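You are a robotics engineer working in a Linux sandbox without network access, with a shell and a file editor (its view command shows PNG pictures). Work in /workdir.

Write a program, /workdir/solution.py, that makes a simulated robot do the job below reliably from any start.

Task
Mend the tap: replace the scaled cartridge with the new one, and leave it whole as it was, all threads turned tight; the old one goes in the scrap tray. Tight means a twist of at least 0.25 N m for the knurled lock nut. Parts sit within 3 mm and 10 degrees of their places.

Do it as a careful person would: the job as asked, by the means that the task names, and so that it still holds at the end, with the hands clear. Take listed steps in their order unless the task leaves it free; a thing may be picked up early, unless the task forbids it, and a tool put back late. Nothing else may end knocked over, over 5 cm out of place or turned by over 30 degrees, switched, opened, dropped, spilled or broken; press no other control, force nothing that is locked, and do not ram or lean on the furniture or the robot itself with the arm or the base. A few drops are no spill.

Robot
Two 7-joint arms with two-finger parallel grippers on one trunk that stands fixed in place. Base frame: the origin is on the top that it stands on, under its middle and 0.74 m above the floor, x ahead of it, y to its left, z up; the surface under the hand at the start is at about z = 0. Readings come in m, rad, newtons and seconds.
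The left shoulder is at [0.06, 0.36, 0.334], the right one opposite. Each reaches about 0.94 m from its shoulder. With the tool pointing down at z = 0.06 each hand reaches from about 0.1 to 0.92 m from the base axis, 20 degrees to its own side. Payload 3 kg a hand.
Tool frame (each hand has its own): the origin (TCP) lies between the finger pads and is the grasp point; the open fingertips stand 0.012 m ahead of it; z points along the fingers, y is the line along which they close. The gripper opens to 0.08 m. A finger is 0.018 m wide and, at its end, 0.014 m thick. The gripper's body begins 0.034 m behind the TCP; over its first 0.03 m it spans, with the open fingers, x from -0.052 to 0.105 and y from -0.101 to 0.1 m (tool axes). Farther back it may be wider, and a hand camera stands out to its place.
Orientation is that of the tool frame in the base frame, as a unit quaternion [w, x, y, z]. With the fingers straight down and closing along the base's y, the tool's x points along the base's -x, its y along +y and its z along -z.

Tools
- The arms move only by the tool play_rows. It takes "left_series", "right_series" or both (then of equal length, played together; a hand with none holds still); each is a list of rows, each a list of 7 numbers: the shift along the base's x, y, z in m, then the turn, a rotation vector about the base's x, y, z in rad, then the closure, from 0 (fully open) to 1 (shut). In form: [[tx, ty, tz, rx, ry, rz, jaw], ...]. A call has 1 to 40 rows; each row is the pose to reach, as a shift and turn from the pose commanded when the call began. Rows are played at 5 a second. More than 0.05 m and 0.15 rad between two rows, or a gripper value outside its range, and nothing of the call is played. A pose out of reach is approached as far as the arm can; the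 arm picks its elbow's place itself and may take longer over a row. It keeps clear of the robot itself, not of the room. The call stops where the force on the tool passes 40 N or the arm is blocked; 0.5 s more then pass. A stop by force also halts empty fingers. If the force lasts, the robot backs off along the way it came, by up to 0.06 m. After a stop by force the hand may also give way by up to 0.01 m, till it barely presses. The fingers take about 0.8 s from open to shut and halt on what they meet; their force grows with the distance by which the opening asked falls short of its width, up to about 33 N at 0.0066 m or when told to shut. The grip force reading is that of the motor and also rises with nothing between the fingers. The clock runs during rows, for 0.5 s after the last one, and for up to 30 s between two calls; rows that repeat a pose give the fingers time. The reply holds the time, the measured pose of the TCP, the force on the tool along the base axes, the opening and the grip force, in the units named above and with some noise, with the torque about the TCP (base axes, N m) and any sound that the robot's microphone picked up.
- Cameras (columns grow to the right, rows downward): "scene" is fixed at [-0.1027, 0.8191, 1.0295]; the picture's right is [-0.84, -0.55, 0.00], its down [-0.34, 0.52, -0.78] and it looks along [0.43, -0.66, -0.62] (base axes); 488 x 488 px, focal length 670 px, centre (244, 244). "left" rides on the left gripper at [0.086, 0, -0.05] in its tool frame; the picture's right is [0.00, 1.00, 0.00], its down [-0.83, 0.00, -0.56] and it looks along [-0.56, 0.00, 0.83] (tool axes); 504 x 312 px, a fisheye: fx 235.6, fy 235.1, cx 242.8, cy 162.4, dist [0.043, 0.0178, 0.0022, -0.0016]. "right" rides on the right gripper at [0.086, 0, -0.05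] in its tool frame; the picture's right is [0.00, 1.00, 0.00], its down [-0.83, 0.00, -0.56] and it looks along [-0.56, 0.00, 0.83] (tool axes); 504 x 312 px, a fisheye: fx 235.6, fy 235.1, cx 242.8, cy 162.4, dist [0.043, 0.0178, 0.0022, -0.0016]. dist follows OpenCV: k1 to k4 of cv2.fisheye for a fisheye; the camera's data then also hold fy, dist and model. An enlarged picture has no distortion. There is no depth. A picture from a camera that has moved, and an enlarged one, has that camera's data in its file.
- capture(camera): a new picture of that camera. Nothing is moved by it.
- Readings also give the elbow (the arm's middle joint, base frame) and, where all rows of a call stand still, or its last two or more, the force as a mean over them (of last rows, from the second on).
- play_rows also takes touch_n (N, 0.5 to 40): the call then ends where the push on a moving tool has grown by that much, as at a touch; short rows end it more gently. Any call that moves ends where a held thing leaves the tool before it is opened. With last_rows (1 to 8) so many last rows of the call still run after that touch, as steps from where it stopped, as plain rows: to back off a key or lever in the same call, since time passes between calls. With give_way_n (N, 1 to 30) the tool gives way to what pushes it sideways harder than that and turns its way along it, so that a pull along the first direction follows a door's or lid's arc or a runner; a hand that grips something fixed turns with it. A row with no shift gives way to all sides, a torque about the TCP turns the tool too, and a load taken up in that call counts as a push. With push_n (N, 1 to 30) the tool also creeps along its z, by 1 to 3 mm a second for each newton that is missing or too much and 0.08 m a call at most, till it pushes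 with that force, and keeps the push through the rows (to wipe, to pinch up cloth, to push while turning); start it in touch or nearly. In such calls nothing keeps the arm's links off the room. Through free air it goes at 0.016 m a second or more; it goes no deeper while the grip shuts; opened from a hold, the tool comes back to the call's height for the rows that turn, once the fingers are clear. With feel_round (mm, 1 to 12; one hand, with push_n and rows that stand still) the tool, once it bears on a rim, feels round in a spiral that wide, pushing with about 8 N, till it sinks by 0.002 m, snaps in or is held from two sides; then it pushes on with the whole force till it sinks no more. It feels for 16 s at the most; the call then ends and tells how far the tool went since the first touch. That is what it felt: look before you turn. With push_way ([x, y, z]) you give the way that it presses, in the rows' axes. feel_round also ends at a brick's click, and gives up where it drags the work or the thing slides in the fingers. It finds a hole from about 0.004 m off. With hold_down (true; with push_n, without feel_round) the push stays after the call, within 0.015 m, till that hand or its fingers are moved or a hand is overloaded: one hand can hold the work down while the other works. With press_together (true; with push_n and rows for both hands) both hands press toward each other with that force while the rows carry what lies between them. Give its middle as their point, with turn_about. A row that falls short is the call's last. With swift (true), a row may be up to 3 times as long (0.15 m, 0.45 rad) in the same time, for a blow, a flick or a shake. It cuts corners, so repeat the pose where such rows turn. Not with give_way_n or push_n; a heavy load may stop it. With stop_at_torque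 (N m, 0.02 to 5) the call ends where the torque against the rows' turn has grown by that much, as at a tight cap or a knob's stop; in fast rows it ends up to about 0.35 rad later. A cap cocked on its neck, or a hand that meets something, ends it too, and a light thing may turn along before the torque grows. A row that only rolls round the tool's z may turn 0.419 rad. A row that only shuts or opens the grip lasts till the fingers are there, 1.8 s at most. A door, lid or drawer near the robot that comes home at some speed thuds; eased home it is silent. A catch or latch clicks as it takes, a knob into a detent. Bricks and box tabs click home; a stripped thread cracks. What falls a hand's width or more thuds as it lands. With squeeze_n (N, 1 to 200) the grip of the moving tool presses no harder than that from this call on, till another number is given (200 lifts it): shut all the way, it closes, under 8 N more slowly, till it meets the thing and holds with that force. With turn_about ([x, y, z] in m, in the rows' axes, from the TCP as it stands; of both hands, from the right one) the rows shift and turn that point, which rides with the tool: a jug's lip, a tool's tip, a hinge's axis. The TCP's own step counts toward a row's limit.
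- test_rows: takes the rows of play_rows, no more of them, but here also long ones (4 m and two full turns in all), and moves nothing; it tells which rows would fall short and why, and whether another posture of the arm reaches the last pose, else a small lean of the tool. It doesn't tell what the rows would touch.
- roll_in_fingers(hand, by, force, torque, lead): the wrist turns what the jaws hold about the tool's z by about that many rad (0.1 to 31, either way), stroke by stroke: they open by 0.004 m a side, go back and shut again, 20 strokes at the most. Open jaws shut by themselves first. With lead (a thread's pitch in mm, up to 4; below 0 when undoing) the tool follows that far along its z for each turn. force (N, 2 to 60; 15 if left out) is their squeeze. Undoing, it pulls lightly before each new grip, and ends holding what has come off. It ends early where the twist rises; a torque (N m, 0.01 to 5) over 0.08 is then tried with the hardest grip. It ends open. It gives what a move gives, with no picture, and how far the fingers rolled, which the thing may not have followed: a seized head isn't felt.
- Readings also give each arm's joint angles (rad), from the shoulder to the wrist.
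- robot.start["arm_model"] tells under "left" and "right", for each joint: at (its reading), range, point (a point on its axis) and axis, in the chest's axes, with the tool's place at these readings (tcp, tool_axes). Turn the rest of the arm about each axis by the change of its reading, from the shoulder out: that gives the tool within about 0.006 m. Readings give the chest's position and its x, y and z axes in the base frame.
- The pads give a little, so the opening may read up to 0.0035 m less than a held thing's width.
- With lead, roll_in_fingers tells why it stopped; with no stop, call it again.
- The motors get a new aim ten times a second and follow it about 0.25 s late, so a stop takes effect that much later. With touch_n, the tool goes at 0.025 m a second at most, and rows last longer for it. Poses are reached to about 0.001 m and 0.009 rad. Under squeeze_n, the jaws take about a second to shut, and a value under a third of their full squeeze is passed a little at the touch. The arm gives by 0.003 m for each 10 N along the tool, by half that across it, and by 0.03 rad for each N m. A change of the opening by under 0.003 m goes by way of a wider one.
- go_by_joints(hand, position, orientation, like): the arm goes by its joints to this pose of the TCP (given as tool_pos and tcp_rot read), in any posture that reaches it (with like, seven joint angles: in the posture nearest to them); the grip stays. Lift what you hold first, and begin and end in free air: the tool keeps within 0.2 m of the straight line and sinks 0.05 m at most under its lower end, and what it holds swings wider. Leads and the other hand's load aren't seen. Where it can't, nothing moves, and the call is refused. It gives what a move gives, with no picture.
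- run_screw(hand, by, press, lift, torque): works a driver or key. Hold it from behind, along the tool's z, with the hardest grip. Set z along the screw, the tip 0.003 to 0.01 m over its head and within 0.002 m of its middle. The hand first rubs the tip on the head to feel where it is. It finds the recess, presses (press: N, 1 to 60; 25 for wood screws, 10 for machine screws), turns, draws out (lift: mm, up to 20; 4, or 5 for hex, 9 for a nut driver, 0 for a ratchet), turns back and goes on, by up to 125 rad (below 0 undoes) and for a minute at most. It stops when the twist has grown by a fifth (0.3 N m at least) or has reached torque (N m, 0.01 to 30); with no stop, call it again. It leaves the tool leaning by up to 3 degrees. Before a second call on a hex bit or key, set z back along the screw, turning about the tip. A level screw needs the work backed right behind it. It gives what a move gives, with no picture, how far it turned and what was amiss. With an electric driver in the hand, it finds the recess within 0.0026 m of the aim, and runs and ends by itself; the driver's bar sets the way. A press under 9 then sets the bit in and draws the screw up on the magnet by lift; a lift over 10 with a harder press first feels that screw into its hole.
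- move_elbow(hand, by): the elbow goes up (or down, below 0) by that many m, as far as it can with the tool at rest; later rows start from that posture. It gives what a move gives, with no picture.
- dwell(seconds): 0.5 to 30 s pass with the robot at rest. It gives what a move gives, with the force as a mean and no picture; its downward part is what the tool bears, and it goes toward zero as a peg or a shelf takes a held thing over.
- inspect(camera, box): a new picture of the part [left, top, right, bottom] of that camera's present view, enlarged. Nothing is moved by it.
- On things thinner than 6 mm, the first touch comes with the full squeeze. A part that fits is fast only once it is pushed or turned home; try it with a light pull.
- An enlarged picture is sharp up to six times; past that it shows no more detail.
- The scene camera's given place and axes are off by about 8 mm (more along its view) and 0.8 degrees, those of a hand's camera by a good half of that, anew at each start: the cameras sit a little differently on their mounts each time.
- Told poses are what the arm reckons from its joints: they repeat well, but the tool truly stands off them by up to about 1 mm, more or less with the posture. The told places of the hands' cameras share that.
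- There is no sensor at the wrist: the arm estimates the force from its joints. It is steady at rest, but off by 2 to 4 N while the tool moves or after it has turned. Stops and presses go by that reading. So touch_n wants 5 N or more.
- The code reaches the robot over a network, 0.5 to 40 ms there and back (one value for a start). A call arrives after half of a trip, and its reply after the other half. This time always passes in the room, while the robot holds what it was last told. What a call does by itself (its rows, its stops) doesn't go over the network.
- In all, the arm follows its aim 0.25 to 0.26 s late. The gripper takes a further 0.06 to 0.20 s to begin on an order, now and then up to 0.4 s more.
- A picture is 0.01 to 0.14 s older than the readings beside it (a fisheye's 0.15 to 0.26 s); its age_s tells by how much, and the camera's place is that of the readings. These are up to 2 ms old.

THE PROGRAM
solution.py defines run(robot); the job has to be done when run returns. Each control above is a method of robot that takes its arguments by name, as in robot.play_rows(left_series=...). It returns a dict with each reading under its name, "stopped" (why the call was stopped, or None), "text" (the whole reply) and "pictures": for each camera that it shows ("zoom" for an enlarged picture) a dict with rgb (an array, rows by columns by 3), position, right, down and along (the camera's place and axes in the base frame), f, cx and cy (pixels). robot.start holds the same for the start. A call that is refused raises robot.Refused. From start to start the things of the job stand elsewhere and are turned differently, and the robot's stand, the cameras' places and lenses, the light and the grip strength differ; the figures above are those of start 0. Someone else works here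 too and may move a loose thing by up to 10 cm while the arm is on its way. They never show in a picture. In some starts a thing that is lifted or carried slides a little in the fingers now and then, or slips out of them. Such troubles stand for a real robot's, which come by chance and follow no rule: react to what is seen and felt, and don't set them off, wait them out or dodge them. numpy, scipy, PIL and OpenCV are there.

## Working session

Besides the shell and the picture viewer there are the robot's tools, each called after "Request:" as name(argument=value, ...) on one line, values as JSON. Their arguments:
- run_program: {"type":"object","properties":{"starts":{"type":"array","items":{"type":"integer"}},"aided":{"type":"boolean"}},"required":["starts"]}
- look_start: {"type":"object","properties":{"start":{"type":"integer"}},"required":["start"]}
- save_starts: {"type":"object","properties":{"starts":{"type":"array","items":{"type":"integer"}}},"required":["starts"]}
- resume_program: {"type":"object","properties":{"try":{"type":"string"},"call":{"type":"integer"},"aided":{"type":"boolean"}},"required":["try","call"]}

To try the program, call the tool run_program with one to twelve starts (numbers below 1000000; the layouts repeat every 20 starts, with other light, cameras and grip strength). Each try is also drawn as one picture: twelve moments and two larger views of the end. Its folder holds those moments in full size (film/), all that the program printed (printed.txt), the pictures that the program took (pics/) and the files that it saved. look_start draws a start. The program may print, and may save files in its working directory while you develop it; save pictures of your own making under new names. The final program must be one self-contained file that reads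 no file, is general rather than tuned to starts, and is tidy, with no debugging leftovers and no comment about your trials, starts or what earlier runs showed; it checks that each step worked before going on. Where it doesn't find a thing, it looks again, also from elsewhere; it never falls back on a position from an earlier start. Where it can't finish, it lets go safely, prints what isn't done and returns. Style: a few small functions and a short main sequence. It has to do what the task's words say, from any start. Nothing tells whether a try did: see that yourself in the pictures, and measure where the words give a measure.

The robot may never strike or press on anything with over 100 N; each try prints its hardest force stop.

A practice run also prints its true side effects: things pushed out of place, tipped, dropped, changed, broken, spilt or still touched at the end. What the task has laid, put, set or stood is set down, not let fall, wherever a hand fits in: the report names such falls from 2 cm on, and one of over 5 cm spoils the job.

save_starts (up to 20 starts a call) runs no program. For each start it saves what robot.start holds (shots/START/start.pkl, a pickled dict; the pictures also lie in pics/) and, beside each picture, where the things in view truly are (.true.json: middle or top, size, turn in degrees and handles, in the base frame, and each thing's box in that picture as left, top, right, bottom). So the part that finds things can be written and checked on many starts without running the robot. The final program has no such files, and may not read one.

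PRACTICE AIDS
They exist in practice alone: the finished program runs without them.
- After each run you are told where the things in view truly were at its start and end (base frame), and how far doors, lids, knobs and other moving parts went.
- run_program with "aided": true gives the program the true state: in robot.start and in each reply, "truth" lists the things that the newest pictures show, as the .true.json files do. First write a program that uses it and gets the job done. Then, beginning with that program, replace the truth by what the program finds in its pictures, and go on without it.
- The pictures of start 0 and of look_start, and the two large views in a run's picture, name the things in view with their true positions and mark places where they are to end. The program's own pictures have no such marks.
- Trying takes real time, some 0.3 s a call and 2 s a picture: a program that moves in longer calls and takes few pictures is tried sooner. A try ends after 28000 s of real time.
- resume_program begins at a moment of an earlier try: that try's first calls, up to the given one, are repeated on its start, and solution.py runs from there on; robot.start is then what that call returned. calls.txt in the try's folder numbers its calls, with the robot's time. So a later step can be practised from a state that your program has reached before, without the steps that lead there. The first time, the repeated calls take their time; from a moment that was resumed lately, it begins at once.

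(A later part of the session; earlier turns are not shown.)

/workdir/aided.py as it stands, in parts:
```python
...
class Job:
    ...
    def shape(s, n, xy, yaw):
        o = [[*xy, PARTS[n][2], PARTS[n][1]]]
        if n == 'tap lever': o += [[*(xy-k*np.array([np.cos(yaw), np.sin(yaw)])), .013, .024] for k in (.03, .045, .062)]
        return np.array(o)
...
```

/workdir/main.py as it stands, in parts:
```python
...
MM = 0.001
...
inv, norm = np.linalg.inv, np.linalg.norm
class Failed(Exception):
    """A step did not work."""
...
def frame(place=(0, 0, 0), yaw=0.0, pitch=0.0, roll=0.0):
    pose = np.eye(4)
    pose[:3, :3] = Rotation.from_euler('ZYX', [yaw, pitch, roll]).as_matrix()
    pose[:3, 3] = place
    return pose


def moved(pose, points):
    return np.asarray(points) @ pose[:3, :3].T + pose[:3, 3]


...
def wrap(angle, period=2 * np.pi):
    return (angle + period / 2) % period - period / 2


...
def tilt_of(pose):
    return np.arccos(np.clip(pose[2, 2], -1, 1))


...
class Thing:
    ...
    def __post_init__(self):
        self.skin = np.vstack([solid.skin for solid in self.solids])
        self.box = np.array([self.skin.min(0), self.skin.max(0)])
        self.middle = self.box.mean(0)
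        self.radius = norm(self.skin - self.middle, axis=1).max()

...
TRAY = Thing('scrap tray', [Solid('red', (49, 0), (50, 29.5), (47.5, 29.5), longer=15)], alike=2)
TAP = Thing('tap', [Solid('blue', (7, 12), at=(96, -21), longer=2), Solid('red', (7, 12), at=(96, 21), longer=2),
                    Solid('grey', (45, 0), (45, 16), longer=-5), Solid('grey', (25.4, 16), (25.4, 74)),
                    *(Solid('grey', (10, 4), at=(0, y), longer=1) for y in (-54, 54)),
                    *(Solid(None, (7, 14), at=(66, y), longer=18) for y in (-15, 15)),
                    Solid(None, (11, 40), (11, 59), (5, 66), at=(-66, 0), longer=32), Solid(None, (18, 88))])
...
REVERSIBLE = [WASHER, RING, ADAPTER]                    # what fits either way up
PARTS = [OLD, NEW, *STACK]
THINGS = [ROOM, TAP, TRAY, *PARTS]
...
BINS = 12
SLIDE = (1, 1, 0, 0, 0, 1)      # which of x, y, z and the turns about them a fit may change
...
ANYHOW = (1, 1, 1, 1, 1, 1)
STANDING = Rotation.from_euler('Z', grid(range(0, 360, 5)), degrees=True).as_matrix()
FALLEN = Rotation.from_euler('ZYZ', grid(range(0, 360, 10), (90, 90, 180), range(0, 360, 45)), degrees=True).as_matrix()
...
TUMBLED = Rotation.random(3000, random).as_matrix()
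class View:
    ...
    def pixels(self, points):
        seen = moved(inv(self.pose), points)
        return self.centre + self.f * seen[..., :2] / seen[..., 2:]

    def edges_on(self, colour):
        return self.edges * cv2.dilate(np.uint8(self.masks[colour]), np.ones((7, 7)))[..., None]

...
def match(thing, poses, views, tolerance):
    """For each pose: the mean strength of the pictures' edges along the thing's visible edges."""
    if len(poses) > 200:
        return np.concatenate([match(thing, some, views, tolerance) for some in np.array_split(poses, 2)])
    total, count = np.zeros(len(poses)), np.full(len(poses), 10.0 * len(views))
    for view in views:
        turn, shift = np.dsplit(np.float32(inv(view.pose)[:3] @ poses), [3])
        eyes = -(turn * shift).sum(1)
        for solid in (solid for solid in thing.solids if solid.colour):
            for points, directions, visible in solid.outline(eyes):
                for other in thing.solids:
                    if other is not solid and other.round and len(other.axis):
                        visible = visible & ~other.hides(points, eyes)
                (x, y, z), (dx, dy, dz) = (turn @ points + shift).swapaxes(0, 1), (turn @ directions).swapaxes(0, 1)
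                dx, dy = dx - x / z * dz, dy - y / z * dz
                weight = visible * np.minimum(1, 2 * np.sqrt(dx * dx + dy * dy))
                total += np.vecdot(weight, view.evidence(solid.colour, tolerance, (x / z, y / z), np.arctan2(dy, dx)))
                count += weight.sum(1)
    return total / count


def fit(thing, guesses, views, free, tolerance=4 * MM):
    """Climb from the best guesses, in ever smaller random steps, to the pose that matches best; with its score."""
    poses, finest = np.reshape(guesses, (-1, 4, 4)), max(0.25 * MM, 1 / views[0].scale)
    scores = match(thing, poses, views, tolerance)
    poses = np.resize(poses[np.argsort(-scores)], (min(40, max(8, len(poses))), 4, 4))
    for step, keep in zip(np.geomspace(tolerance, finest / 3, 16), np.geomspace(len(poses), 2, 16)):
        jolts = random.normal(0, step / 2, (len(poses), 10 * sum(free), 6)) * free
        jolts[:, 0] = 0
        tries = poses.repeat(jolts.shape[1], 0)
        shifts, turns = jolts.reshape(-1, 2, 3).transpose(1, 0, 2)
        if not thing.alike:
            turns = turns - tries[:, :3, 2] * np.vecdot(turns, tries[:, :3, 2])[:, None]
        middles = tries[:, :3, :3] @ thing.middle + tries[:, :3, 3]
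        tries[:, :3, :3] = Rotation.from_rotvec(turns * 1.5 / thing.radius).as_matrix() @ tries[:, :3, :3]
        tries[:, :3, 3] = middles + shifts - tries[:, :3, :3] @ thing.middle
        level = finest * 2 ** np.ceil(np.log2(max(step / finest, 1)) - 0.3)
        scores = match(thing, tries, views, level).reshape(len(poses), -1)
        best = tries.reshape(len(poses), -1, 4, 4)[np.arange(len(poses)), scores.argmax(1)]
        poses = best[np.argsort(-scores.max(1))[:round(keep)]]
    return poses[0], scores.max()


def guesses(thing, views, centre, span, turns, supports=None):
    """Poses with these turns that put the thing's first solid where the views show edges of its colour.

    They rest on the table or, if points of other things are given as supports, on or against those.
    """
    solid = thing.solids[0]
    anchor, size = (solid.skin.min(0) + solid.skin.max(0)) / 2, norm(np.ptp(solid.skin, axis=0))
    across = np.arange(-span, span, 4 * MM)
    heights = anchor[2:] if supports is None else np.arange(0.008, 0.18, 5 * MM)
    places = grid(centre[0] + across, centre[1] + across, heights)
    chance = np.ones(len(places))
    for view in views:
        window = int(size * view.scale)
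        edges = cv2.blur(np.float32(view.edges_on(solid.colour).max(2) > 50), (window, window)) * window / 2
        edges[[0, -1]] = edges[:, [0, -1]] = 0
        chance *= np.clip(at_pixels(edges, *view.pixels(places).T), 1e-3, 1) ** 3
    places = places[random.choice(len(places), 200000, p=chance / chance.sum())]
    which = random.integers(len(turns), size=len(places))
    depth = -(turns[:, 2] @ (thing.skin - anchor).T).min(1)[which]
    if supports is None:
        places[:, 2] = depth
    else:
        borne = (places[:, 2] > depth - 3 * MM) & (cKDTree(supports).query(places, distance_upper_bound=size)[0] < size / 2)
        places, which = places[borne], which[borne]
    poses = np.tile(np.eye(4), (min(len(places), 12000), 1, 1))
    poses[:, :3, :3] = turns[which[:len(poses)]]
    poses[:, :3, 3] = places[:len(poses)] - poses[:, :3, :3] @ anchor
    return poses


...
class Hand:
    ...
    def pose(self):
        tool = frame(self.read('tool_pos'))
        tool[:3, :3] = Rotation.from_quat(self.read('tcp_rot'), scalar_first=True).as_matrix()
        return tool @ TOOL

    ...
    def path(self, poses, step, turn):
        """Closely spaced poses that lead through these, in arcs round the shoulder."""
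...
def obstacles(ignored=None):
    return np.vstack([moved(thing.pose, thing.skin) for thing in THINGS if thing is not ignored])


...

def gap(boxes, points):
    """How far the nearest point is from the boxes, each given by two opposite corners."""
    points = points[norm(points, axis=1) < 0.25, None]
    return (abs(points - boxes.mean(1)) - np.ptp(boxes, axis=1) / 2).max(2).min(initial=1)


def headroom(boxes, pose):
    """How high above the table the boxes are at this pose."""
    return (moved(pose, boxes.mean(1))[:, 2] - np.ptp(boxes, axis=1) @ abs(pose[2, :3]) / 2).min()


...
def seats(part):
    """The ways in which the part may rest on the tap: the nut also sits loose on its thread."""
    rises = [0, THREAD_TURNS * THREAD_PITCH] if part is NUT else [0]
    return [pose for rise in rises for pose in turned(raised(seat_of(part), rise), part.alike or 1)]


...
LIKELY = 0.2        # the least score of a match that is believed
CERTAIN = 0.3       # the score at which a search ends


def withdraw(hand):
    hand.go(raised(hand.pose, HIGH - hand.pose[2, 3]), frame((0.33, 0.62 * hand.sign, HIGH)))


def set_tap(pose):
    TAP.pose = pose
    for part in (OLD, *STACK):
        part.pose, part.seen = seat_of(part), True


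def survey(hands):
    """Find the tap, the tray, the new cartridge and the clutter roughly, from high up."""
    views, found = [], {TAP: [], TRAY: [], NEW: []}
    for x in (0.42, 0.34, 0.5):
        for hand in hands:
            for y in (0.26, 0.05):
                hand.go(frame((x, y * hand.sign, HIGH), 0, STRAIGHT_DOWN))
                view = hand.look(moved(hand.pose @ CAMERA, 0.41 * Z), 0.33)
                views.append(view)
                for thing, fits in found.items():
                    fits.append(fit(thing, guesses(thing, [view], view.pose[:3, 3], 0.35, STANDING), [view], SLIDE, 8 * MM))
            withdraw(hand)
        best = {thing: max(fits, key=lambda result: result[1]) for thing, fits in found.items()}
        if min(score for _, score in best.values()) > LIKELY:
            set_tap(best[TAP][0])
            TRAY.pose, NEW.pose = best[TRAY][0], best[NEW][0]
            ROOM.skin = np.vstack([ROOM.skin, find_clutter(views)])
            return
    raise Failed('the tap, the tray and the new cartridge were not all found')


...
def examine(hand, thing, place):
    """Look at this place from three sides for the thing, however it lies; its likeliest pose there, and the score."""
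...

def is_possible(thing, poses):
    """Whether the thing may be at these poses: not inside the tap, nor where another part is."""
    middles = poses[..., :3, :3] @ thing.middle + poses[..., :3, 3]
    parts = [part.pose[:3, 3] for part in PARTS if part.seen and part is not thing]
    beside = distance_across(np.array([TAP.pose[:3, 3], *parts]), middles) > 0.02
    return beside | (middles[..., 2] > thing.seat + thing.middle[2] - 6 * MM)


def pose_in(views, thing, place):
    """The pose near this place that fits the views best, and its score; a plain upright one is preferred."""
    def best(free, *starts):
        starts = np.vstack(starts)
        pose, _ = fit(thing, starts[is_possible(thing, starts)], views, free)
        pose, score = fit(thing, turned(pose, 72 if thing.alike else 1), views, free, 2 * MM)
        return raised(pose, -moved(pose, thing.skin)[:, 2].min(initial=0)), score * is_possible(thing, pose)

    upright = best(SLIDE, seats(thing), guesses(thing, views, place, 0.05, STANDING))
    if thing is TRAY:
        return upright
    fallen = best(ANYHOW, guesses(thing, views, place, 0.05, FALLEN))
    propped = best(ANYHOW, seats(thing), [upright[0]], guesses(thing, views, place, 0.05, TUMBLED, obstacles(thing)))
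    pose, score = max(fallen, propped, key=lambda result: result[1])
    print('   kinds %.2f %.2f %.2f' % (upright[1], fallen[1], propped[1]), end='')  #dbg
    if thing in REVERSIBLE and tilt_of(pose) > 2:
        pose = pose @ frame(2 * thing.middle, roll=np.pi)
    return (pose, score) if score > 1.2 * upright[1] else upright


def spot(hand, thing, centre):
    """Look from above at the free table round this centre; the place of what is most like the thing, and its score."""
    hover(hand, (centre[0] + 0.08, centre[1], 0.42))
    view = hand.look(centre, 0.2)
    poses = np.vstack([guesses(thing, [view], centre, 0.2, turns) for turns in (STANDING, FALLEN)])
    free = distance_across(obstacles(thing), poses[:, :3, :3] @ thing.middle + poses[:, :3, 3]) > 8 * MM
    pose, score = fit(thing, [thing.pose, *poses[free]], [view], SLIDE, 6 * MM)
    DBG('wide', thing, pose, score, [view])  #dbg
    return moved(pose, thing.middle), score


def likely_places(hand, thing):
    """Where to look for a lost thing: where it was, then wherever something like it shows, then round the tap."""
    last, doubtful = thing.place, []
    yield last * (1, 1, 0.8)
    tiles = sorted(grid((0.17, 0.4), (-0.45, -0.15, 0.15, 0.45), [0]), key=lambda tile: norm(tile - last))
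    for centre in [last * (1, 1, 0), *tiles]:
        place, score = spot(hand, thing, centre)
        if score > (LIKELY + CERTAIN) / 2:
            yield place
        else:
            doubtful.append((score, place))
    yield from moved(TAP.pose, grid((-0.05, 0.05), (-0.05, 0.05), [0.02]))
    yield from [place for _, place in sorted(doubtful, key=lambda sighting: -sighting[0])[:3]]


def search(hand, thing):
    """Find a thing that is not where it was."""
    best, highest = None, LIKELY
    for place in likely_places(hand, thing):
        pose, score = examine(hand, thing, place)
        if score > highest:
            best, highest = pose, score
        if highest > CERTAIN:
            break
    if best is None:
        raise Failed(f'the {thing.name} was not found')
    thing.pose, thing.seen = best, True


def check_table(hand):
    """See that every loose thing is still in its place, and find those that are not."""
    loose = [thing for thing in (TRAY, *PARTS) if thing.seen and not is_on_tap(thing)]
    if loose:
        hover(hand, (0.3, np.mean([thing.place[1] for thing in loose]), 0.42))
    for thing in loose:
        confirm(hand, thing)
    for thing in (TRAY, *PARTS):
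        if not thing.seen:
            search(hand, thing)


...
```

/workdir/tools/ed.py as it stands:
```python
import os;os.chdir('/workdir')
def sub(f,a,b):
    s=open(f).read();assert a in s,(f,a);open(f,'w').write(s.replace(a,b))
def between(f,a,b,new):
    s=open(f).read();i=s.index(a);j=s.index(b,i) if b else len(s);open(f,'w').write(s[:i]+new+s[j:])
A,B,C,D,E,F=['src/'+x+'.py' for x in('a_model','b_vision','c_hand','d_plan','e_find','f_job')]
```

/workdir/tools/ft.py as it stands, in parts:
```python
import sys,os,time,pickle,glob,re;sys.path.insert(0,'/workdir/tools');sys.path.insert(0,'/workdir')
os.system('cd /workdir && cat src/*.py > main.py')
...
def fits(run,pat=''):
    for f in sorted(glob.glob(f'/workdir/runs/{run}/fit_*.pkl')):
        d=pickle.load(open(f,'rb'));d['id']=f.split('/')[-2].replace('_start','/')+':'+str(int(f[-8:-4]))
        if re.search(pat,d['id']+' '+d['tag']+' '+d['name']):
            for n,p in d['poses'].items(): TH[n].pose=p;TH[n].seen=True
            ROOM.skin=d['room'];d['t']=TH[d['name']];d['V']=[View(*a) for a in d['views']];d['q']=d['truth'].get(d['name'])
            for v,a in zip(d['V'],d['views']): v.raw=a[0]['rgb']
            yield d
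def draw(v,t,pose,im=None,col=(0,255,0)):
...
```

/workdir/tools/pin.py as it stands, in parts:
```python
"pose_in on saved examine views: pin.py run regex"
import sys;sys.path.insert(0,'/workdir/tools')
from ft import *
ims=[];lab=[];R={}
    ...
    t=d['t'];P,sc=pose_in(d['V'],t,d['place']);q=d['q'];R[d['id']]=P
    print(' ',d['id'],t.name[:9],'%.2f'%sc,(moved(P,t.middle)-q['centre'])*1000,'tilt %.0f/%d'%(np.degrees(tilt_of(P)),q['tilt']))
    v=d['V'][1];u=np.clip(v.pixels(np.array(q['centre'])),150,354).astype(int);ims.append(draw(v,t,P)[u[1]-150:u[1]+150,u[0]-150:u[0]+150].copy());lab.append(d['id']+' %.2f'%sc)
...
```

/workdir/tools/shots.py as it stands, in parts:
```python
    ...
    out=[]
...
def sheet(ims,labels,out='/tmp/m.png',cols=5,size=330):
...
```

```bash
cd /workdir && cat > /tmp/e3.py <<'E'
import sys;sys.path.insert(0,'/workdir/tools')
from ed import *
sub(B,'''    def edges_on(''','''    def rub_out(self, thing):
        """Remove the edges that the blocks of this thing account for."""
        for solid in (solid for solid in thing.solids if not solid.round):
            points, directions = solid.edges[:2].transpose(0, 2, 1)
            half = directions * np.ptp(points, axis=0) / 14
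            for ends in self.pixels(moved(thing.pose, np.stack([points - half, points + half], 1))):
                off = wrap(np.arctan2(*(ends[1] - ends[0])[::-1]) - np.arange(BINS) * np.pi / BINS, np.pi)
                stroke = cv2.line(np.zeros(self.rgb.shape[:2]), *ends.astype(int), 1, int(3 * MM * self.scale) + 1)
                self.edges[stroke > 0] *= abs(off) > 0.6

    def edges_on(''')
between(E,'def is_possible','def pose_in',r'''def is_possible(thing, poses):
    """Whether the thing may be at these poses: not inside the tap, nor where another part is."""
    middles = poses[..., :3, :3] @ thing.middle + poses[..., :3, 3]
    others = [other for other in (TAP, *PARTS) if other.seen and other is not thing]
    room = np.min([gaps(other.boxes, moved(inv(other.pose), middles)) for other in others], 0)
    return (room > 0.2 * np.ptp(thing.box, axis=0).min()) | (middles[..., 2] > thing.seat + thing.middle[2] - 6 * MM)


''')
sub(E,'''    upright = best(SLIDE''','''    for view in views:
        for fixture in {TAP, TRAY} - {thing}:
            view.rub_out(fixture)
    upright = best(SLIDE''')
sub(E,'''    TAP.pose = pose
''','''    TAP.pose, TAP.seen = pose, True
''')
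between(D,'def gap(','def headroom',r'''def gaps(boxes, points):
    """How far each point is from the boxes, each of which is given by two opposite corners."""
    return (abs(points[..., None, :] - boxes.mean(1)) - np.ptp(boxes, axis=1) / 2).max(-1).min(-1)


def gap(boxes, points):
    return gaps(boxes, points[norm(points, axis=1) < 0.25]).min(initial=1)


''')
sub(A,'''        self.box = np.array([self.skin.min(0), self.skin.max(0)])
''','''        self.boxes = np.array([(solid.skin.min(0), solid.skin.max(0)) for solid in self.solids])
        self.box = np.array([self.skin.min(0), self.skin.max(0)])
''')
sub(B,'''    solid = thing.solids[0]
    anchor, size = (solid.skin.min(0) + solid.skin.max(0)) / 2, norm(np.ptp(solid.skin, axis=0))
''','''    solid, anchor, size = thing.solids[0], thing.boxes[0].mean(0), norm(np.ptp(thing.boxes[0], axis=0))
''')
E
python3 /tmp/e3.py; cat > /tmp/t12.py <<'E'
import sys;sys.path.insert(0,'/workdir/tools')
from ft import *
ims=[];lab=[]
L=[l.split() for l in open('/tmp/o15').readlines()+open('/tmp/o16').readlines()]
for l in L:
    i=l.index('->')
    if float(l[i+3])<.19:continue
    t=[t for t in THINGS if t.name.startswith(' '.join(l[i+1:i+3]))][0]
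    for d in fits('025_start'+l[4][4:6],l[4]+' '):
        P,sc=pose_in(d['V'],t,d['place']);print(' ',d['id'],d['name'][:9],'->',t.name[:9],l[i+3],'%.2f'%sc,(moved(P,t.middle)-TAP.pose[:3,3])*1000,'tilt %.0f'%np.degrees(tilt_of(P)),flush=True)
        ims.append(draw(d['V'][1],t,P));lab.append(d['id']+' %.2f'%sc)
sheet(ims,lab,cols=4,size=380)
E
export OMP_NUM_THREADS=1 OPENBLAS_NUM_THREADS=1; time python3 /tmp/t12.py
```

```text
   kinds 0.00 0.00 0.00  025/15:126 tap lever -> stem adap 0.35 0.00 [-83.2 -26.1  10.9] tilt 0
   kinds 0.04 0.23 0.23  025/15:183 tap lever -> heat limi 0.25 0.23 [ -25.  -176.1   17.5] tilt 104
   kinds 0.00 0.21 0.21  025/15:275 dome cove -> thrust ri 0.29 0.21 [ 56.3 -10.4  18.9] tilt 109
   kinds 0.07 0.00 0.00  025/15:459 thrust ri -> stem adap 0.24 0.07 [  5.7 -61.4  10.9] tilt 0
   kinds 0.07 0.11 0.08  025/15:490 scaled ca -> dome cove 0.23 0.11 [-66.7 -28.2  26.2] tilt 88
   kinds 0.07 0.15 0.19  025/15:490 scaled ca -> stem adap 0.34 0.19 [28.3  5.8 81.9] tilt 88
   kinds 0.11 0.22 0.21  025/16:106 tap lever -> stem adap 0.37 0.22 [ 3.4 54.  14.5] tilt 89
   kinds 0.14 0.19 0.20  025/16:233 stem adap -> thrust ri 0.28 0.20 [  2.3  -2.5 109.1] tilt 30/workdir/main.py:264: RuntimeWarning: invalid value encountered in divide
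  dx, dy = dx - x / z * dz, dy - y / z * dz
/workdir/main.py:266: RuntimeWarning: invalid value encountered in divide
  total += np.vecdot(weight, view.evidence(solid.colour, tolerance, (x / z, y / z), np.arctan2(dy, dx)))
/workdir/main.py:242: RuntimeWarning: invalid value encountered in cast
  return at_pixels(self.maps[colour, size], *pixels, np.int16(directions * (BINS / np.pi) + BINS + 0.5) % BINS) / 100
/workdir/main.py:246: RuntimeWarning: invalid value encountered in cast
  rows, columns = (np.clip(index + 0.5, 0, size - 1).astype(int) for index, size in zip((rows, columns), image.shape))
Traceback (most recent call last):
  File "/tmp/t12.py", line 10, in <module>
    P,sc=pose_in(d['V'],t,d['place']);print(' ',d['id'],d['name'][:9],'->',t.name[:9],l[i+3],'%.2f'%sc,(moved(P,t.middle)-TAP.pose[:3,3])*1000,'tilt %.0f'%np.degrees(tilt_of(P)),flush=True)
         ~~~~~~~^^^^^^^^^^^^^^^^^^^^^
  File "/workdir/main.py", line 716, in pose_in
    fallen = best(ANYHOW, guesses(thing, views, place, 0.05, FALLEN))
  File "/workdir/main.py", line 706, in best
    pose, _ = fit(thing, starts[is_possible(thing, starts)], views, free)
              ~~~^^^^^^^^^^^^^^^^^^^^^^^^^^^^^^^^^^^^^^^^^^^^^^^^^^^^^^^^
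  File "/workdir/main.py", line 287, in fit
    scores = match(thing, tries, views, level).reshape(len(poses), -1)
             ~~~~~^^^^^^^^^^^^^^^^^^^^^^^^^^^^
  File "/workdir/main.py", line 253, in match
    return np.concatenate([match(thing, some, views, tolerance) for some in np.array_split(poses, 2)])
                           ~~~~~^^^^^^^^^^^^^^^^^^^^^^^^^^^^^^^
  File "/workdir/main.py", line 253, in match
    return np.concatenate([match(thing, some, views, tolerance) for some in np.array_split(poses, 2)])
                           ~~~~~^^^^^^^^^^^^^^^^^^^^^^^^^^^^^^^
  File "/workdir/main.py", line 266, in match
    total += np.vecdot(weight, view.evidence(solid.colour, tolerance, (x / z, y / z), np.arctan2(dy, dx)))
                               ~~~~~~~~~~~~~^^^^^^^^^^^^^^^^^^^^^^^^^^^^^^^^^^^^^^^^^^^^^^^^^^^^^^^^^^^^^
  File "/workdir/main.py", line 242, in evidence
    return at_pixels(self.maps[colour, size], *pixels, np.int16(directions * (BINS / np.pi) + BINS + 0.5) % BINS) / 100
           ~~~~~~~~~^^^^^^^^^^^^^^^^^^^^^^^^^^^^^^^^^^^^^^^^^^^^^^^^^^^^^^^^^^^^^^^^^^^^^^^^^^^^^^^^^^^^^^^^^^^^^
  File "/workdir/main.py", line 247, in at_pixels
    return image[rows, columns, *rest]
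           ~~~~~^^^^^^^^^^^^^^^^^^^^^^
IndexError: index -9223372036854775808 is out of bounds for axis 0 with size 126

real	0m37.498s
user	0m37.084s
sys	0m0.330s
```

View /tmp/m.png

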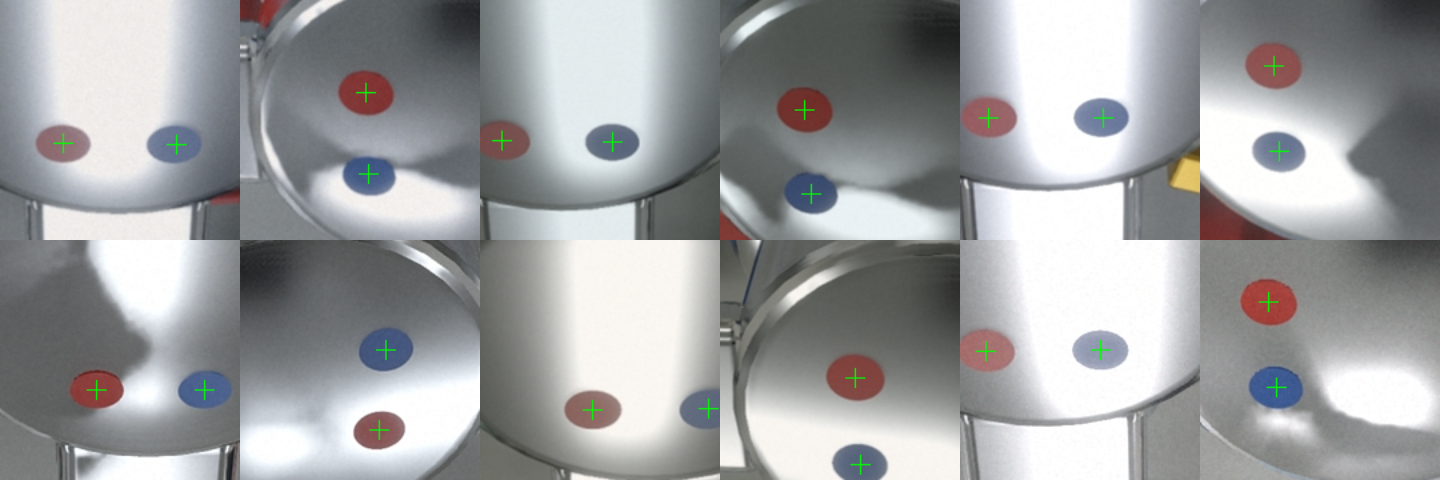

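```bash
cd /workdir && cat > /tmp/e4.py <<'E'
import sys;sys.path.insert(0,'/workdir/tools')
from ed import *
sub(B,'''    scores = match(thing, poses, views, tolerance)
    poses = np.resize''','''    if not len(poses):
        return frame(), 0.0
    scores = match(thing, poses, views, tolerance)
    poses = np.resize''')
sub(E,'[thing.pose, *poses[free]]','poses[free]')
sub(E,'CERTAIN = 0.3 ','CERTAIN = 0.27')
sub(E,'(LIKELY + CERTAIN) / 2','CERTAIN')
between(E,'    upright = best(SLIDE','def spot',r'''    upright, score = best(SLIDE, seats(thing), guesses(thing, views, place, 0.05, STANDING))
    fits = [(upright, 1.2 * score)]
    if thing is not TRAY:
        fits += [best(ANYHOW, guesses(thing, views, place, 0.05, FALLEN)),
                 best(ANYHOW, seats(thing), [upright], guesses(thing, views, place, 0.05, TUMBLED, obstacles(thing)))]
    print('   kinds', np.round([f[1] for f in fits], 2), end='')  #dbg
    pose, score = best_of(fits)
    if thing in REVERSIBLE and tilt_of(pose) > 2:
        pose = pose @ frame(2 * thing.middle, roll=np.pi)
    return pose, score


''')
sub(E,'def withdraw','''def best_of(fits):
    return max(fits, key=lambda pose_and_score: pose_and_score[1])


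def withdraw''')
sub(E,'max(fits, key=lambda result: result[1])','best_of(fits)')
between(E,'def search','def check_table','''def search(hand, thing):
    """Find a thing that is not where it was."""
    pose, score = None, LIKELY
    for place in likely_places(hand, thing):
        pose, score = best_of([(pose, score), examine(hand, thing, place)])
        if score > CERTAIN:
            break
    if pose is None:
        raise Failed(f'the {thing.name} was not found')
    thing.pose, thing.seen = pose, True


''')
E
python3 /tmp/e4.py; export OMP_NUM_THREADS=1 OPENBLAS_NUM_THREADS=1; cat src/*.py > main.py; (timeout 500 python3 tools/pin.py '025_start1[12-5]' '' > /tmp/p1 2>&1 &); sleep 3; timeout 500 python3 tools/pin.py '025_start*[68]' '' > /tmp/p2 2>&1; sleep 20; cat /tmp/p1 /tmp/p2 | cut -c1-110
```

```text
   kinds [0.4]  025/11:55 scrap tra 0.38 [-0.7 -0.1 -0.2] tilt 0/0
   kinds [0.4 0.1 0.3]  025/11:67 new cartr 0.41 [-0.8 -0.8 -0.7] tilt 0/0
   kinds [0.3 0.  0.3]  025/11:98 tap lever 0.29 [-0.  -0.4 -1.2] tilt 8/7
   kinds [0.5]  025/12:55 scrap tra 0.51 [-0.7  0.3 -0.2] tilt 0/0
   kinds [0.4 0.1 0.3]  025/12:67 new cartr 0.37 [-0.3  0.8 -0.7] tilt 0/0
   kinds [0.4 0.1 0.3]  025/12:98 tap lever 0.39 [-0.7  0.4  0.7] tilt 0/1
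   kinds [0.2 0.4 0.2]  025/12:130 tap lever 0.37 [-0.9  0.3 -0.1] tilt 178/180
   kinds [0.3 0.  0.3]  025/12:158 stem adap 0.32 [-0.   0.2 -0.1] tilt 0/0
   kinds [0.5]  025/15:83 scrap tra 0.45 [-0.2 -0.2 -0.2] tilt 0/0
   kinds [0.4 0.1 0.3]  025/15:95 new cartr 0.40 [-0.3  0.3 -0.7] tilt 0/0
   kinds [0.3 0.1 0.3]  025/15:126 tap lever 0.34 [ 0.3  0.3 -1. ] tilt 7/6
   kinds [0.1 0.3 0.3]  025/15:183 tap lever 0.31 [-0.3 -0.5  0.9] tilt 89/90
   kinds [0.4 0.2 0.3]  025/15:214 stem adap 0.37 [ 0.6  0.2 -0.1] tilt 0/0
   kinds [0.2 0.4 0.2]  025/15:244 stem adap 0.36 [-0.4 -0.6 -0.6] tilt 90/90
   kinds [0.1 0.  0.4]  025/15:275 dome cove 0.37 [-0.6 -0.2 -1. ] tilt 28/28
   kinds [0.1 0.3 0.1]  025/15:306 dome cove 0.31 [ 0.5  0.7 -0.1] tilt 89/90
   kinds [0. 0. 0.]  025/15:341 heat limi 0.00 [ 515.9 -727.   849.4] tilt 0/180
   kinds [0.1 0.3 0.3]  025/15:427 knurled l 0.35 [ 0.8 -0.4  0.2] tilt 91/90
   kinds [0.4 0.4 0.5]  025/15:459 thrust ri 0.47 [-0.3  0.3  0.2] tilt 1/180
   kinds [0.3 0.  0.3]  025/15:490 scaled ca 0.34 [ 0.6 -0.2 -0.7] tilt 0/0
   kinds [0.1 0.4 0.1]  025/15:522 scaled ca 0.42 [0.1 0.3 0.2] tilt 90/90
   kinds [0.1 0.4 0.1]  025/15:557 new cartr 0.38 [ 0.4  0.6 -0.1] tilt 90/90
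   kinds [0.5]  025/16:55 scrap tra 0.47 [ 0.1  0.1 -0.2] tilt 0/0
   kinds [0.5 0.1 0.4]  025/16:67 new cartr 0.45 [ 0.8 -0.5 -0.7] tilt 0/0
   kinds [0.2 0.1 0.3]  025/16:106 tap lever 0.28 [ 0.6 -0.3  2.2] tilt 6/7
   kinds [0.2 0.4 0.2]  025/16:183 tap lever 0.42 [4.9 1.7 1. ] tilt 177/180
   kinds [0.3 0.2 0.3]  025/16:233 stem adap 0.33 [ 0.3 -1.3 -0.1] tilt 0/0
   kinds [0.3 0.3 0.3]  025/16:295 stem adap 0.33 [ 39.8 -18.2  48.8] tilt 90/90
   kinds [0.1 0.3 0.3]  025/16:344 dome cove 0.34 [ 0.6 -1.7  2. ] tilt 91/90
   kinds [0.3 0.3 0.4]  025/16:400 heat limi 0.37 [ 0.8 -0.9 -0.1] tilt 2/2
   kinds [0.1 0.2 0.3]  025/16:496 knurled l 0.32 [ 0.3 -1.2  0.3] tilt 54/54
   kinds [0.6 0.4 0.5]  025/16:568 thrust ri 0.56 [ 1.5 -1.6  0. ] tilt 0/180
   kinds [0.3 0.  0.3]  025/16:607 scaled ca 0.30 [ 0.4 -0.8 -0.7] tilt 0/0
   kinds [0.1 0.4 0.4]  025/16:666 scaled ca 0.43 [ 3.7 -1.1 -0.2] tilt 91/90
   kinds [0.5 0.1 0.4]  025/16:697 new cartr 0.50 [ 0.5 -0.4 -0.7] tilt 0/0
   kinds [0.5]  025/8:55 scrap tra 0.46 [-0.1  0.  -0.2] tilt 0/0
   kinds [0.5 0.1 0.4]  025/8:67 new cartr 0.47 [-0.1  0.2 -0.7] tilt 0/0
   kinds [0.3 0.1 0.3]  025/8:97 tap lever 0.31 [0.  0.9 0.1] tilt 7/7
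   kinds [0.1 0.3 0.1]  025/8:129 tap lever 0.30 [ 0.1 -0.9  0.3] tilt 89/90
   kinds [0.3 0.1 0.2]  025/8:147 stem adap 0.28 [ 0.   0.1 -0.1] tilt 0/0
   kinds [0.5 0.3 0.4]  025/8:179 stem adap 0.51 [-0.  -0.4 -0.1] tilt 0/0
   kinds [0.2 0.3 0.2]  025/8:211 dome cove 0.35 [ 0.   0.6 -0.3] tilt 180/180
   kinds [0.6 0.3 0.5]  025/8:242 heat limi 0.56 [ -13.   -20.5 -153.6] tilt 0/0
   kinds [0.3 0.3 0.3]  025/8:320 knurled l 0.34 [ 0.6  0.4 -0.5] tilt 180/180
   kinds [0.7 0.3 0.6]  025/8:352 thrust ri 0.65 [-0.7  0.4  0. ] tilt 0/0
   kinds [0.  0.4 0.4]  025/8:383 scaled ca 0.42 [-0.1  1.1 -0.5] tilt 90/90
   kinds [0.1 0.4 0.4]  025/8:447 new cartr 0.40 [-2.4 -0.1  2.6] tilt 89/90
```

Request:
run_program(starts=[26,35,32,24,38,31,25,36], aided=true)

```text
start 26: the program ran to its end; ended at 1248 s after 844 calls; force stops 0; side effects: none; picture: runs/026_start26/film.png
truly, at the start (base frame, m): new cartridge middle [0.082, 0.037, 0.037], turned -24.0 degrees; tap lever middle [0.299, 0.2, 0.14], turned -90.0 degrees; dome cover middle [0.325, 0.2, 0.1], turned -90.0 degrees; scrap top [0.315, -0.1, 0.004], turned -90.0 degrees; leaflet middle [0.6, 0.277, 0.133], turned -85.0 degrees
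truly, at the end (base frame, m): new cartridge middle [0.324, 0.2, 0.102], turned -89.0 degrees; tap lever middle [0.298, 0.2, 0.139], turned -90.0 degrees; dome cover middle [0.325, 0.2, 0.1], turned -90.0 degrees; scaled cartridge middle [0.314, -0.099, 0.041], turned -90.0 degrees; scrap top [0.315, -0.1, 0.004], turned -90.0 degrees; tool box lid middle [0.614, 0.72, 0.167], turned to -0.0 degrees (shut 0.0, open 105.0)
truly, parts that move: tool box lid turns from 0 (shut) to 105 (open) degrees: -0 at the start, -0 to -0 on the way, -0 at the end

start 35: the program ran to its end; ended at 786 s after 511 calls; force stops 0; side effects: none; picture: runs/026_start35/film.png
truly, at the start (base frame, m): new cartridge middle [0.229, -0.123, 0.037], turned -17.0 degrees; tap lever middle [0.299, -0.1, 0.14], turned -90.0 degrees; dome cover middle [0.325, -0.1, 0.1], turned -90.0 degrees; scrap top [0.269, -0.325, 0.004], turned -70.0 degrees; leaflet middle [0.548, -0.223, 0.133], turned -86.0 degrees; scrap tray middle [0.269, -0.325, 0.015], turned -70.0 degrees
truly, at the end (base frame, m): new cartridge middle [0.229, -0.123, 0.037], turned -17.0 degrees; thrust ring middle [0.32, 0.04, 0.004], turned -90.0 degrees; heat limit ring middle [0.24, -0.2, 0.005], turned -73.0 degrees; stem adapter middle [0.259, 0.0, 0.011], turned -150.0 degrees; tap lever middle [0.354, 0.1, 0.012], turned -90.0 degrees; knurled lock nut middle [0.201, -0.02, 0.017], turned -90.0 degrees; dome cover middle [0.14, -0.141, 0.026], turned -90.0 degrees; scaled cartridge middle [0.265, -0.324, 0.041], turned -119.0 degrees; scrap top [0.269, -0.325, 0.004], turned -70.0 degrees; tool box lid middle [0.614, 0.42, 0.167], turned to -0.0 degrees (shut 0.0, open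 105.0)
truly, parts that move: tool box lid turns from 0 (shut) to 105 (open) degrees: -0 at the start, -0 to -0 on the way, -0 at the end

start 32: the program ran to its end; ended at 340 s after 248 calls; force stops 0; side effects: hk limit ring is still touched; picture: runs/026_start32/film.png
truly, at the start (base frame, m): new cartridge middle [0.21, 0.083, 0.037], turned -148.0 degrees; tap lever middle [0.249, 0.05, 0.14], turned -90.0 degrees; dome cover middle [0.275, 0.05, 0.1], turned -90.0 degrees; scrap top [0.243, -0.123, 0.004], turned -177.0 degrees; tool box lid middle [0.564, 0.57, 0.167], turned to -0.0 degrees (shut 0.0, open 105.0); leaflet middle [0.534, 0.092, 0.133], turned -78.0 degrees; tool box middle [0.565, 0.57, 0.062], turned -87.0 degrees; scrap tray middle [0.243, -0.123, 0.015], turned -177.0 degrees
truly, at the end (base frame, m): new cartridge middle [0.21, 0.083, 0.037], turned -148.0 degrees; heat limit ring middle [0.329, 0.621, 0.41], turned -44.0 degrees; stem adapter middle [0.261, -0.24, 0.011], turned -91.0 degrees; tap lever middle [0.376, -0.24, 0.012], turned -90.0 degrees; knurled lock nut middle [0.275, 0.05, 0.093], turned -90.0 degrees; dome cover middle [0.2, -0.02, 0.026], turned -90.0 degrees; scaled cartridge middle [0.274, 0.05, 0.102], turned -90.0 degrees; scrap top [0.243, -0.123, 0.004], turned -177.0 degrees; tool box lid middle [0.564, 0.57, 0.167], turned to -0.0 degrees (shut 0.0, open 105.0); tool box middle [0.565, 0.57, 0.062], turned -87.0 degrees
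truly, parts that move: tool box lid turns from 0 (shut) to 105 (open) degrees: -0 at the start, -0 to -0 on the way, -0 at the end

start 24: the program ran to its end; ended at 2178 s after 1129 calls; force stops 0; side effects: none; picture: runs/026_start24/film.png
truly, at the start (base frame, m): new cartridge middle [0.249, 0.078, 0.037], turned 5.0 degrees; tap lever middle [0.349, 0.1, 0.14], turned -90.0 degrees; dome cover middle [0.375, 0.1, 0.1], turned -90.0 degrees; scrap top [0.367, -0.142, 0.004], turned 153.0 degrees; tool box lid middle [0.664, 0.62, 0.167], turned to -0.0 degrees (shut 0.0, open 105.0); leaflet middle [0.631, 0.128, 0.133], turned -76.0 degrees; tool box middle [0.665, 0.62, 0.062], turned -87.0 degrees; scrap tray middle [0.367, -0.142, 0.015], turned 153.0 degrees
truly, at the end (base frame, m): new cartridge middle [0.249, 0.078, 0.037], turned 5.0 degrees; thrust ring middle [0.272, 0.184, 0.015], turned 179.0 degrees; heat limit ring middle [0.42, -0.02, 0.005], turned -90.0 degrees; stem adapter middle [0.299, -0.001, 0.011], turned -30.0 degrees; tap lever middle [0.251, 0.261, 0.012], turned -90.0 degrees; knurled lock nut middle [0.361, 0.24, 0.017], turned -87.0 degrees; dome cover middle [0.199, 0.16, 0.026], turned -90.0 degrees; scaled cartridge middle [0.27, 0.185, 0.014], turned 179.0 degrees; scrap top [0.367, -0.142, 0.004], turned 153.0 degrees; tool box lid middle [0.664, 0.62, 0.167], turned to -0.0 degrees (shut 0.0, open 105.0)
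truly, parts that move: tool box lid turns from 0 (shut) to 105 (open) degrees: -0 at the start, -0 to -0 on the way, -0 at the end

start 38: the program ran to its end; ended at 943 s after 672 calls; force stops 0; side effects: none; picture: runs/026_start38/film.png
truly, at the start (base frame, m): new cartridge middle [0.428, 0.124, 0.037], turned -148.0 degrees; tap lever middle [0.349, 0.2, 0.14], turned -90.0 degrees; dome cover middle [0.375, 0.2, 0.1], turned -90.0 degrees; scrap top [0.397, 0.008, 0.004], turned -170.0 degrees; tool box lid middle [0.664, 0.72, 0.167], turned to -0.0 degrees (shut 0.0, open 105.0); leaflet middle [0.619, 0.155, 0.133], turned -85.0 degrees; scrap tray middle [0.397, 0.008, 0.015], turned -170.0 degrees
truly, at the end (base frame, m): new cartridge middle [0.373, 0.2, 0.102], turned -90.0 degrees; tap lever middle [0.348, 0.2, 0.139], turned -90.0 degrees; dome cover middle [0.375, 0.2, 0.1], turned -91.0 degrees; scaled cartridge middle [0.396, 0.01, 0.041], turned -90.0 degrees; scrap top [0.397, 0.008, 0.004], turned -170.0 degrees; tool box lid middle [0.664, 0.72, 0.167], turned to -0.0 degrees (shut 0.0, open 105.0)
truly, parts that move: tool box lid turns from 0 (shut) to 105 (open) degrees: -0 at the start, -0 to -0 on the way, -0 at the end

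start 31: the program ran to its end; ended at 715 s after 484 calls; force stops 1, the hardest at 40 N; side effects: none; picture: runs/026_start31/film.png
truly, at the start (base frame, m): new cartridge middle [0.288, -0.081, 0.037], turned -49.0 degrees; tap lever middle [0.249, 0.05, 0.14], turned -90.0 degrees; dome cover middle [0.275, 0.05, 0.1], turned -90.0 degrees; scrap top [0.179, 0.006, 0.004], turned 97.0 degrees; tool box lid middle [0.564, 0.57, 0.167], turned to -0.0 degrees (shut 0.0, open 105.0); leaflet middle [0.504, 0.086, 0.133], turned -75.0 degrees; tool box middle [0.565, 0.57, 0.062], turned -87.0 degrees
truly, at the end (base frame, m): new cartridge middle [0.288, -0.081, 0.037], turned -49.0 degrees; thrust ring middle [0.54, -0.32, 0.004], turned -114.0 degrees; heat limit ring middle [0.2, 0.12, 0.005], turned -150.0 degrees; stem adapter middle [0.22, 0.161, 0.011], turned -30.0 degrees; tap lever middle [0.213, 0.24, 0.012], turned -89.0 degrees; knurled lock nut middle [0.458, -0.279, 0.017], turned -82.0 degrees; dome cover middle [0.141, 0.14, 0.026], turned -90.0 degrees; scaled cartridge middle [0.274, 0.05, 0.103], turned -87.0 degrees; scrap top [0.179, 0.006, 0.004], turned 97.0 degrees; tool box lid middle [0.564, 0.57, 0.167], turned to -0.0 degrees (shut 0.0, open 105.0); tool box middle [0.565, 0.57, 0.062], turned -87.0 degrees
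truly, parts that move: tool box lid turns from 0 (shut) to 105 (open) degrees: -0 at the start, -0 to -0 on the way, -0 at the end

start 25: the program ran to its end; ended at 640 s after 419 calls; force stops 0; side effects: none; picture: runs/026_start25/film.png
truly, at the start (base frame, m): new cartridge middle [0.199, 0.069, 0.037], turned -115.0 degrees; tap lever middle [0.249, 0.15, 0.14], turned -90.0 degrees; dome cover middle [0.275, 0.15, 0.1], turned -90.0 degrees; scrap top [0.265, -0.15, 0.004], turned -90.0 degrees; leaflet middle [0.501, 0.046, 0.133], turned -105.0 degrees; tool box lid middle [0.564, 0.67, 0.167], turned to -0.0 degrees (shut 0.0, open 105.0)
truly, at the end (base frame, m): new cartridge middle [0.199, 0.069, 0.037], turned -115.0 degrees; thrust ring middle [0.275, 0.15, 0.102], turned -90.0 degrees; heat limit ring middle [0.241, 0.24, 0.005], turned -90.0 degrees; stem adapter middle [0.28, 0.279, 0.011], turned -90.0 degrees; tap lever middle [0.434, -0.32, 0.012], turned -90.0 degrees; knurled lock nut middle [0.3, 0.24, 0.017], turned -90.0 degrees; dome cover middle [0.24, 0.0, 0.026], turned -90.0 degrees; scaled cartridge middle [0.273, 0.15, 0.103], turned -90.0 degrees; scrap top [0.265, -0.15, 0.004], turned -90.0 degrees; tool box lid middle [0.564, 0.67, 0.167], turned to -0.0 degrees (shut 0.0, open 105.0); tool box middle [0.565, 0.67, 0.062], turned -87.0 degrees
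truly, parts that move: tool box lid turns from 0 (shut) to 105 (open) degrees: -0 at the start, -0 to -0 on the way, -0 at the end

start 36: the program ran to its end; ended at 967 s after 690 calls; force stops 0; side effects: none; picture: runs/026_start36/film.png
truly, at the start (base frame, m): new cartridge middle [0.338, 0.123, 0.037], turned -35.0 degrees; tap lever middle [0.299, 0.25, 0.14], turned -90.0 degrees; dome cover middle [0.325, 0.25, 0.1], turned -90.0 degrees; scrap top [0.176, 0.133, 0.004], turned -32.0 degrees; leaflet middle [0.589, 0.327, 0.133], turned -87.0 degrees; tool box lid middle [0.614, 0.77, 0.167], turned to -0.0 degrees (shut 0.0, open 105.0)
truly, at the end (base frame, m): new cartridge middle [0.323, 0.25, 0.102], turned -90.0 degrees; tap lever middle [0.3, 0.25, 0.141], turned -90.0 degrees; dome cover middle [0.325, 0.25, 0.1], turned -115.0 degrees; scaled cartridge middle [0.175, 0.133, 0.041], turned -90.0 degrees; scrap top [0.176, 0.133, 0.004], turned -32.0 degrees; tool box lid middle [0.614, 0.77, 0.167], turned to -0.0 degrees (shut 0.0, open 105.0)
truly, parts that move: tool box lid turns from 0 (shut) to 105 (open) degrees: -0 at the start, -0 to -0 on the way, -0 at the end
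```

```bash
cd /workdir; cat > tools/lg.sh <<'E'
#!/bin/bash
# brief log: mishaps only
for d in "$@"; do echo "== $d"; grep -vE "^ +[0-9]+ (confirm|in hand|wide)|^STEP|^PLAN|^   put|kinds|^FINAL|LOST|heard: (pop|snap)|twist" $d/log.txt | cut -c1-${W:-190} | head -${N:-25}; done
E
chmod +x tools/lg.sh; tools/lg.sh runs/026_start{35,32,25,31}
```

```text
== runs/026_start35
CAL [ 0.3249 -0.0999  0.0003  0.0005 -0.0018  0.0021 -0.0016  0.0025 -0.0051  0.0057] [0.1  0.23 0.05 0.21 0.11 0.1  0.18 0.14 0.27 0.13]
   ~~ 81 138.4 tap lever in hand [25.3  0.3  2.3 -0.2  3. ] -> [25.1  0.1  2.6  0.4  1. ] at [0.355, 0.1, 0.021]
   !! 152 ['left hand out of reach, approached as far as the arm can: row 4 (row 4: the arm would meet the other arm; short by 0.022 m and 0.0 rad)']
   ~~ 175 255.1 heat limit ring in hand [-0.1  0.3  7.7 44.7  0. ] -> [-0.1 -0.4  8.  61.7  0. ] at [0.24, -0.2, 0.022]
   !! 320 ["left hand would fall short: row 5 (row 5: the arm would meet the robot's body; short by 0.012 m and 0.0 rad; no clear posture reaches the last pose from here; it does with the to
new cartridge: the hand met something on the way down
new cartridge: there is no way to grip it
new cartridge: there is no way to grip it
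new cartridge: there is no way to grip it
new cartridge: there is no way to grip it
new cartridge: there is no way to grip it
Stopped: gave up on the new cartridge. Not done: put_on new cartridge, put_on thrust ring, put_on knurled lock nut, tighten knurled lock nut, put_on heat limit ring, put_on dome cover, put_o
TIME 1138 {'play_rows': (213, 397), 'dwell': (146, 166), 'inspect': (141, 161), 'test_rows': (11, 14)}
== runs/026_start32
CAL [ 0.2746  0.0495  0.0001 -0.0041  0.0047  0.0025  0.0028 -0.0058  0.0034 -0.0024] [0.03 0.19 0.16 0.49 0.2  0.16 0.06 0.1  0.29 0.07]
   ~~ 81 139.2 tap lever in hand [24.2  0.5  3.8  0.1  3. ] -> [24.4  0.4  3.7 -0.2  0. ] at [0.376, -0.24, 0.021]
heat limit ring: it did not go all the way down
heat limit ring: it did not go all the way down
heat limit ring: it did not go all the way down
heat limit ring: it did not go all the way down
heat limit ring: it did not go all the way down
heat limit ring: it did not go all the way down
Stopped: gave up on the heat limit ring. Not done: take_off heat limit ring, take_off knurled lock nut, take_off thrust ring, scrap scaled cartridge, put_on new cartridge, put_on thrust ring
TIME 452 {'play_rows': (137, 238), 'dwell': (53, 47), 'inspect': (48, 59), 'test_rows': (10, 15)}
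== runs/026_start25
CAL [ 0.2747  0.1499  0.0002 -0.0006  0.0034  0.0011  0.002  -0.0003  0.0142 -0.0138] [0.09 0.22 0.16 0.23 0.08 0.26 0.39 0.06 0.22 0.04]
   ~~ 82 145.9 tap lever in hand [25.2  0.3  3.3  0.3  3. ] -> [25.5 -0.   2.7  0.2  1. ] at [0.435, -0.32, 0.021]
thrust ring: there is no way to grip it
thrust ring: there is no way to grip it
thrust ring: there is no way to grip it
thrust ring: there is no way to grip it
thrust ring: there is no way to grip it
thrust ring: there is no way to grip it
Stopped: gave up on the thrust ring. Not done: take_off thrust ring, scrap scaled cartridge, put_on new cartridge, put_on thrust ring, put_on knurled lock nut, tighten knurled lock nut, put_
TIME 831 {'play_rows': (178, 330), 'dwell': (120, 115), 'inspect': (115, 129), 'test_rows': (6, 18)}
== runs/026_start31
CAL [ 0.2746  0.0506  0.      0.0048  0.001   0.0028  0.0112 -0.0031 -0.007  -0.0064] [ 0.06  0.16 30.29  0.09  0.14  0.2   0.17  0.29  0.05  0.43]
   ~~ 81 133.8 tap lever in hand [24.6 -0.4  2.5 -0.2  3. ] -> [24.9  0.4  2.9 -0.3  1. ] at [0.212, 0.24, 0.021]
   !! 89 ['right hand out of reach, approached as far as the arm can: row 6 (row 6: the arm would meet the other arm; short by 0.037 m and 0.0 rad)']
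   !! 153 ['right hand out of reach, approached as far as the arm can: row 5 (row 5: the arm would meet the other arm; short by 0.025 m and 0.0 rad)']
   !! 260 ['stopped in row 24 (right hand): the held thing left the tool; the commanded pose is now the measured one']
knurled lock nut: stopped in row 24 (right hand): the held thing left the tool; the commanded pose is now the measured one
   ~~ 335 480.7 thrust ring in hand [-0.7 -0.6  9.7 -0.1  0. ] -> [ -0.8  -0.5   9.6 -24.1   0. ] at [0.275, 0.05, 0.156]
   ~~ 336 489.2 thrust ring in hand [ -0.8  -0.5   9.6 -24.1   0. ] -> [  0.1   1.1  11.7 -23.1   0. ] at [0.541, -0.319, 0.02]
   !! 364 ['the right wrist leant on something, up to 58 N', 'hardest press of base, trunk or arm so far: 46 N', 'stopped in row 10 (right hand): the force on the tool passed its limit at 40
scaled cartridge: stopped in row 10 (right hand): the force on the tool passed its limit at 40 N (the readings are from after the stop); the commanded pose is now the measured one
   !! 365 ['the right wrist leant on something, up to 7 N', 'hardest press of base, trunk or arm so far: 46 N']
   !! 366 ['hardest press of base, trunk or arm so far: 46 N']
   !! 367 ['hardest press of base, trunk or arm so far: 46 N']
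   !! 369 ['hardest press of base, trunk or arm so far: 46 N']
   !! 371 ['hardest press of base, trunk or arm so far: 46 N']
   !! 373 ['hardest press of base, trunk or arm so far: 46 N']
   !! 375 ['hardest press of base, trunk or arm so far: 46 N']
   !! 377 ['hardest press of base, trunk or arm so far: 46 N']
   !! 379 ['hardest press of base, trunk or arm so far: 46 N']
   !! 381 ['hardest press of base, trunk or arm so far: 46 N']
   !! 382 ['hardest press of base, trunk or arm so far: 46 N']
   !! 384 ['hardest press of base, trunk or arm so far: 46 N']
   !! 385 ['hardest press of base, trunk or arm so far: 46 N']
   !! 387 ['hardest press of base, trunk or arm so far: 46 N']
   !! 388 ['hardest press of base, trunk or arm so far: 46 N']
```

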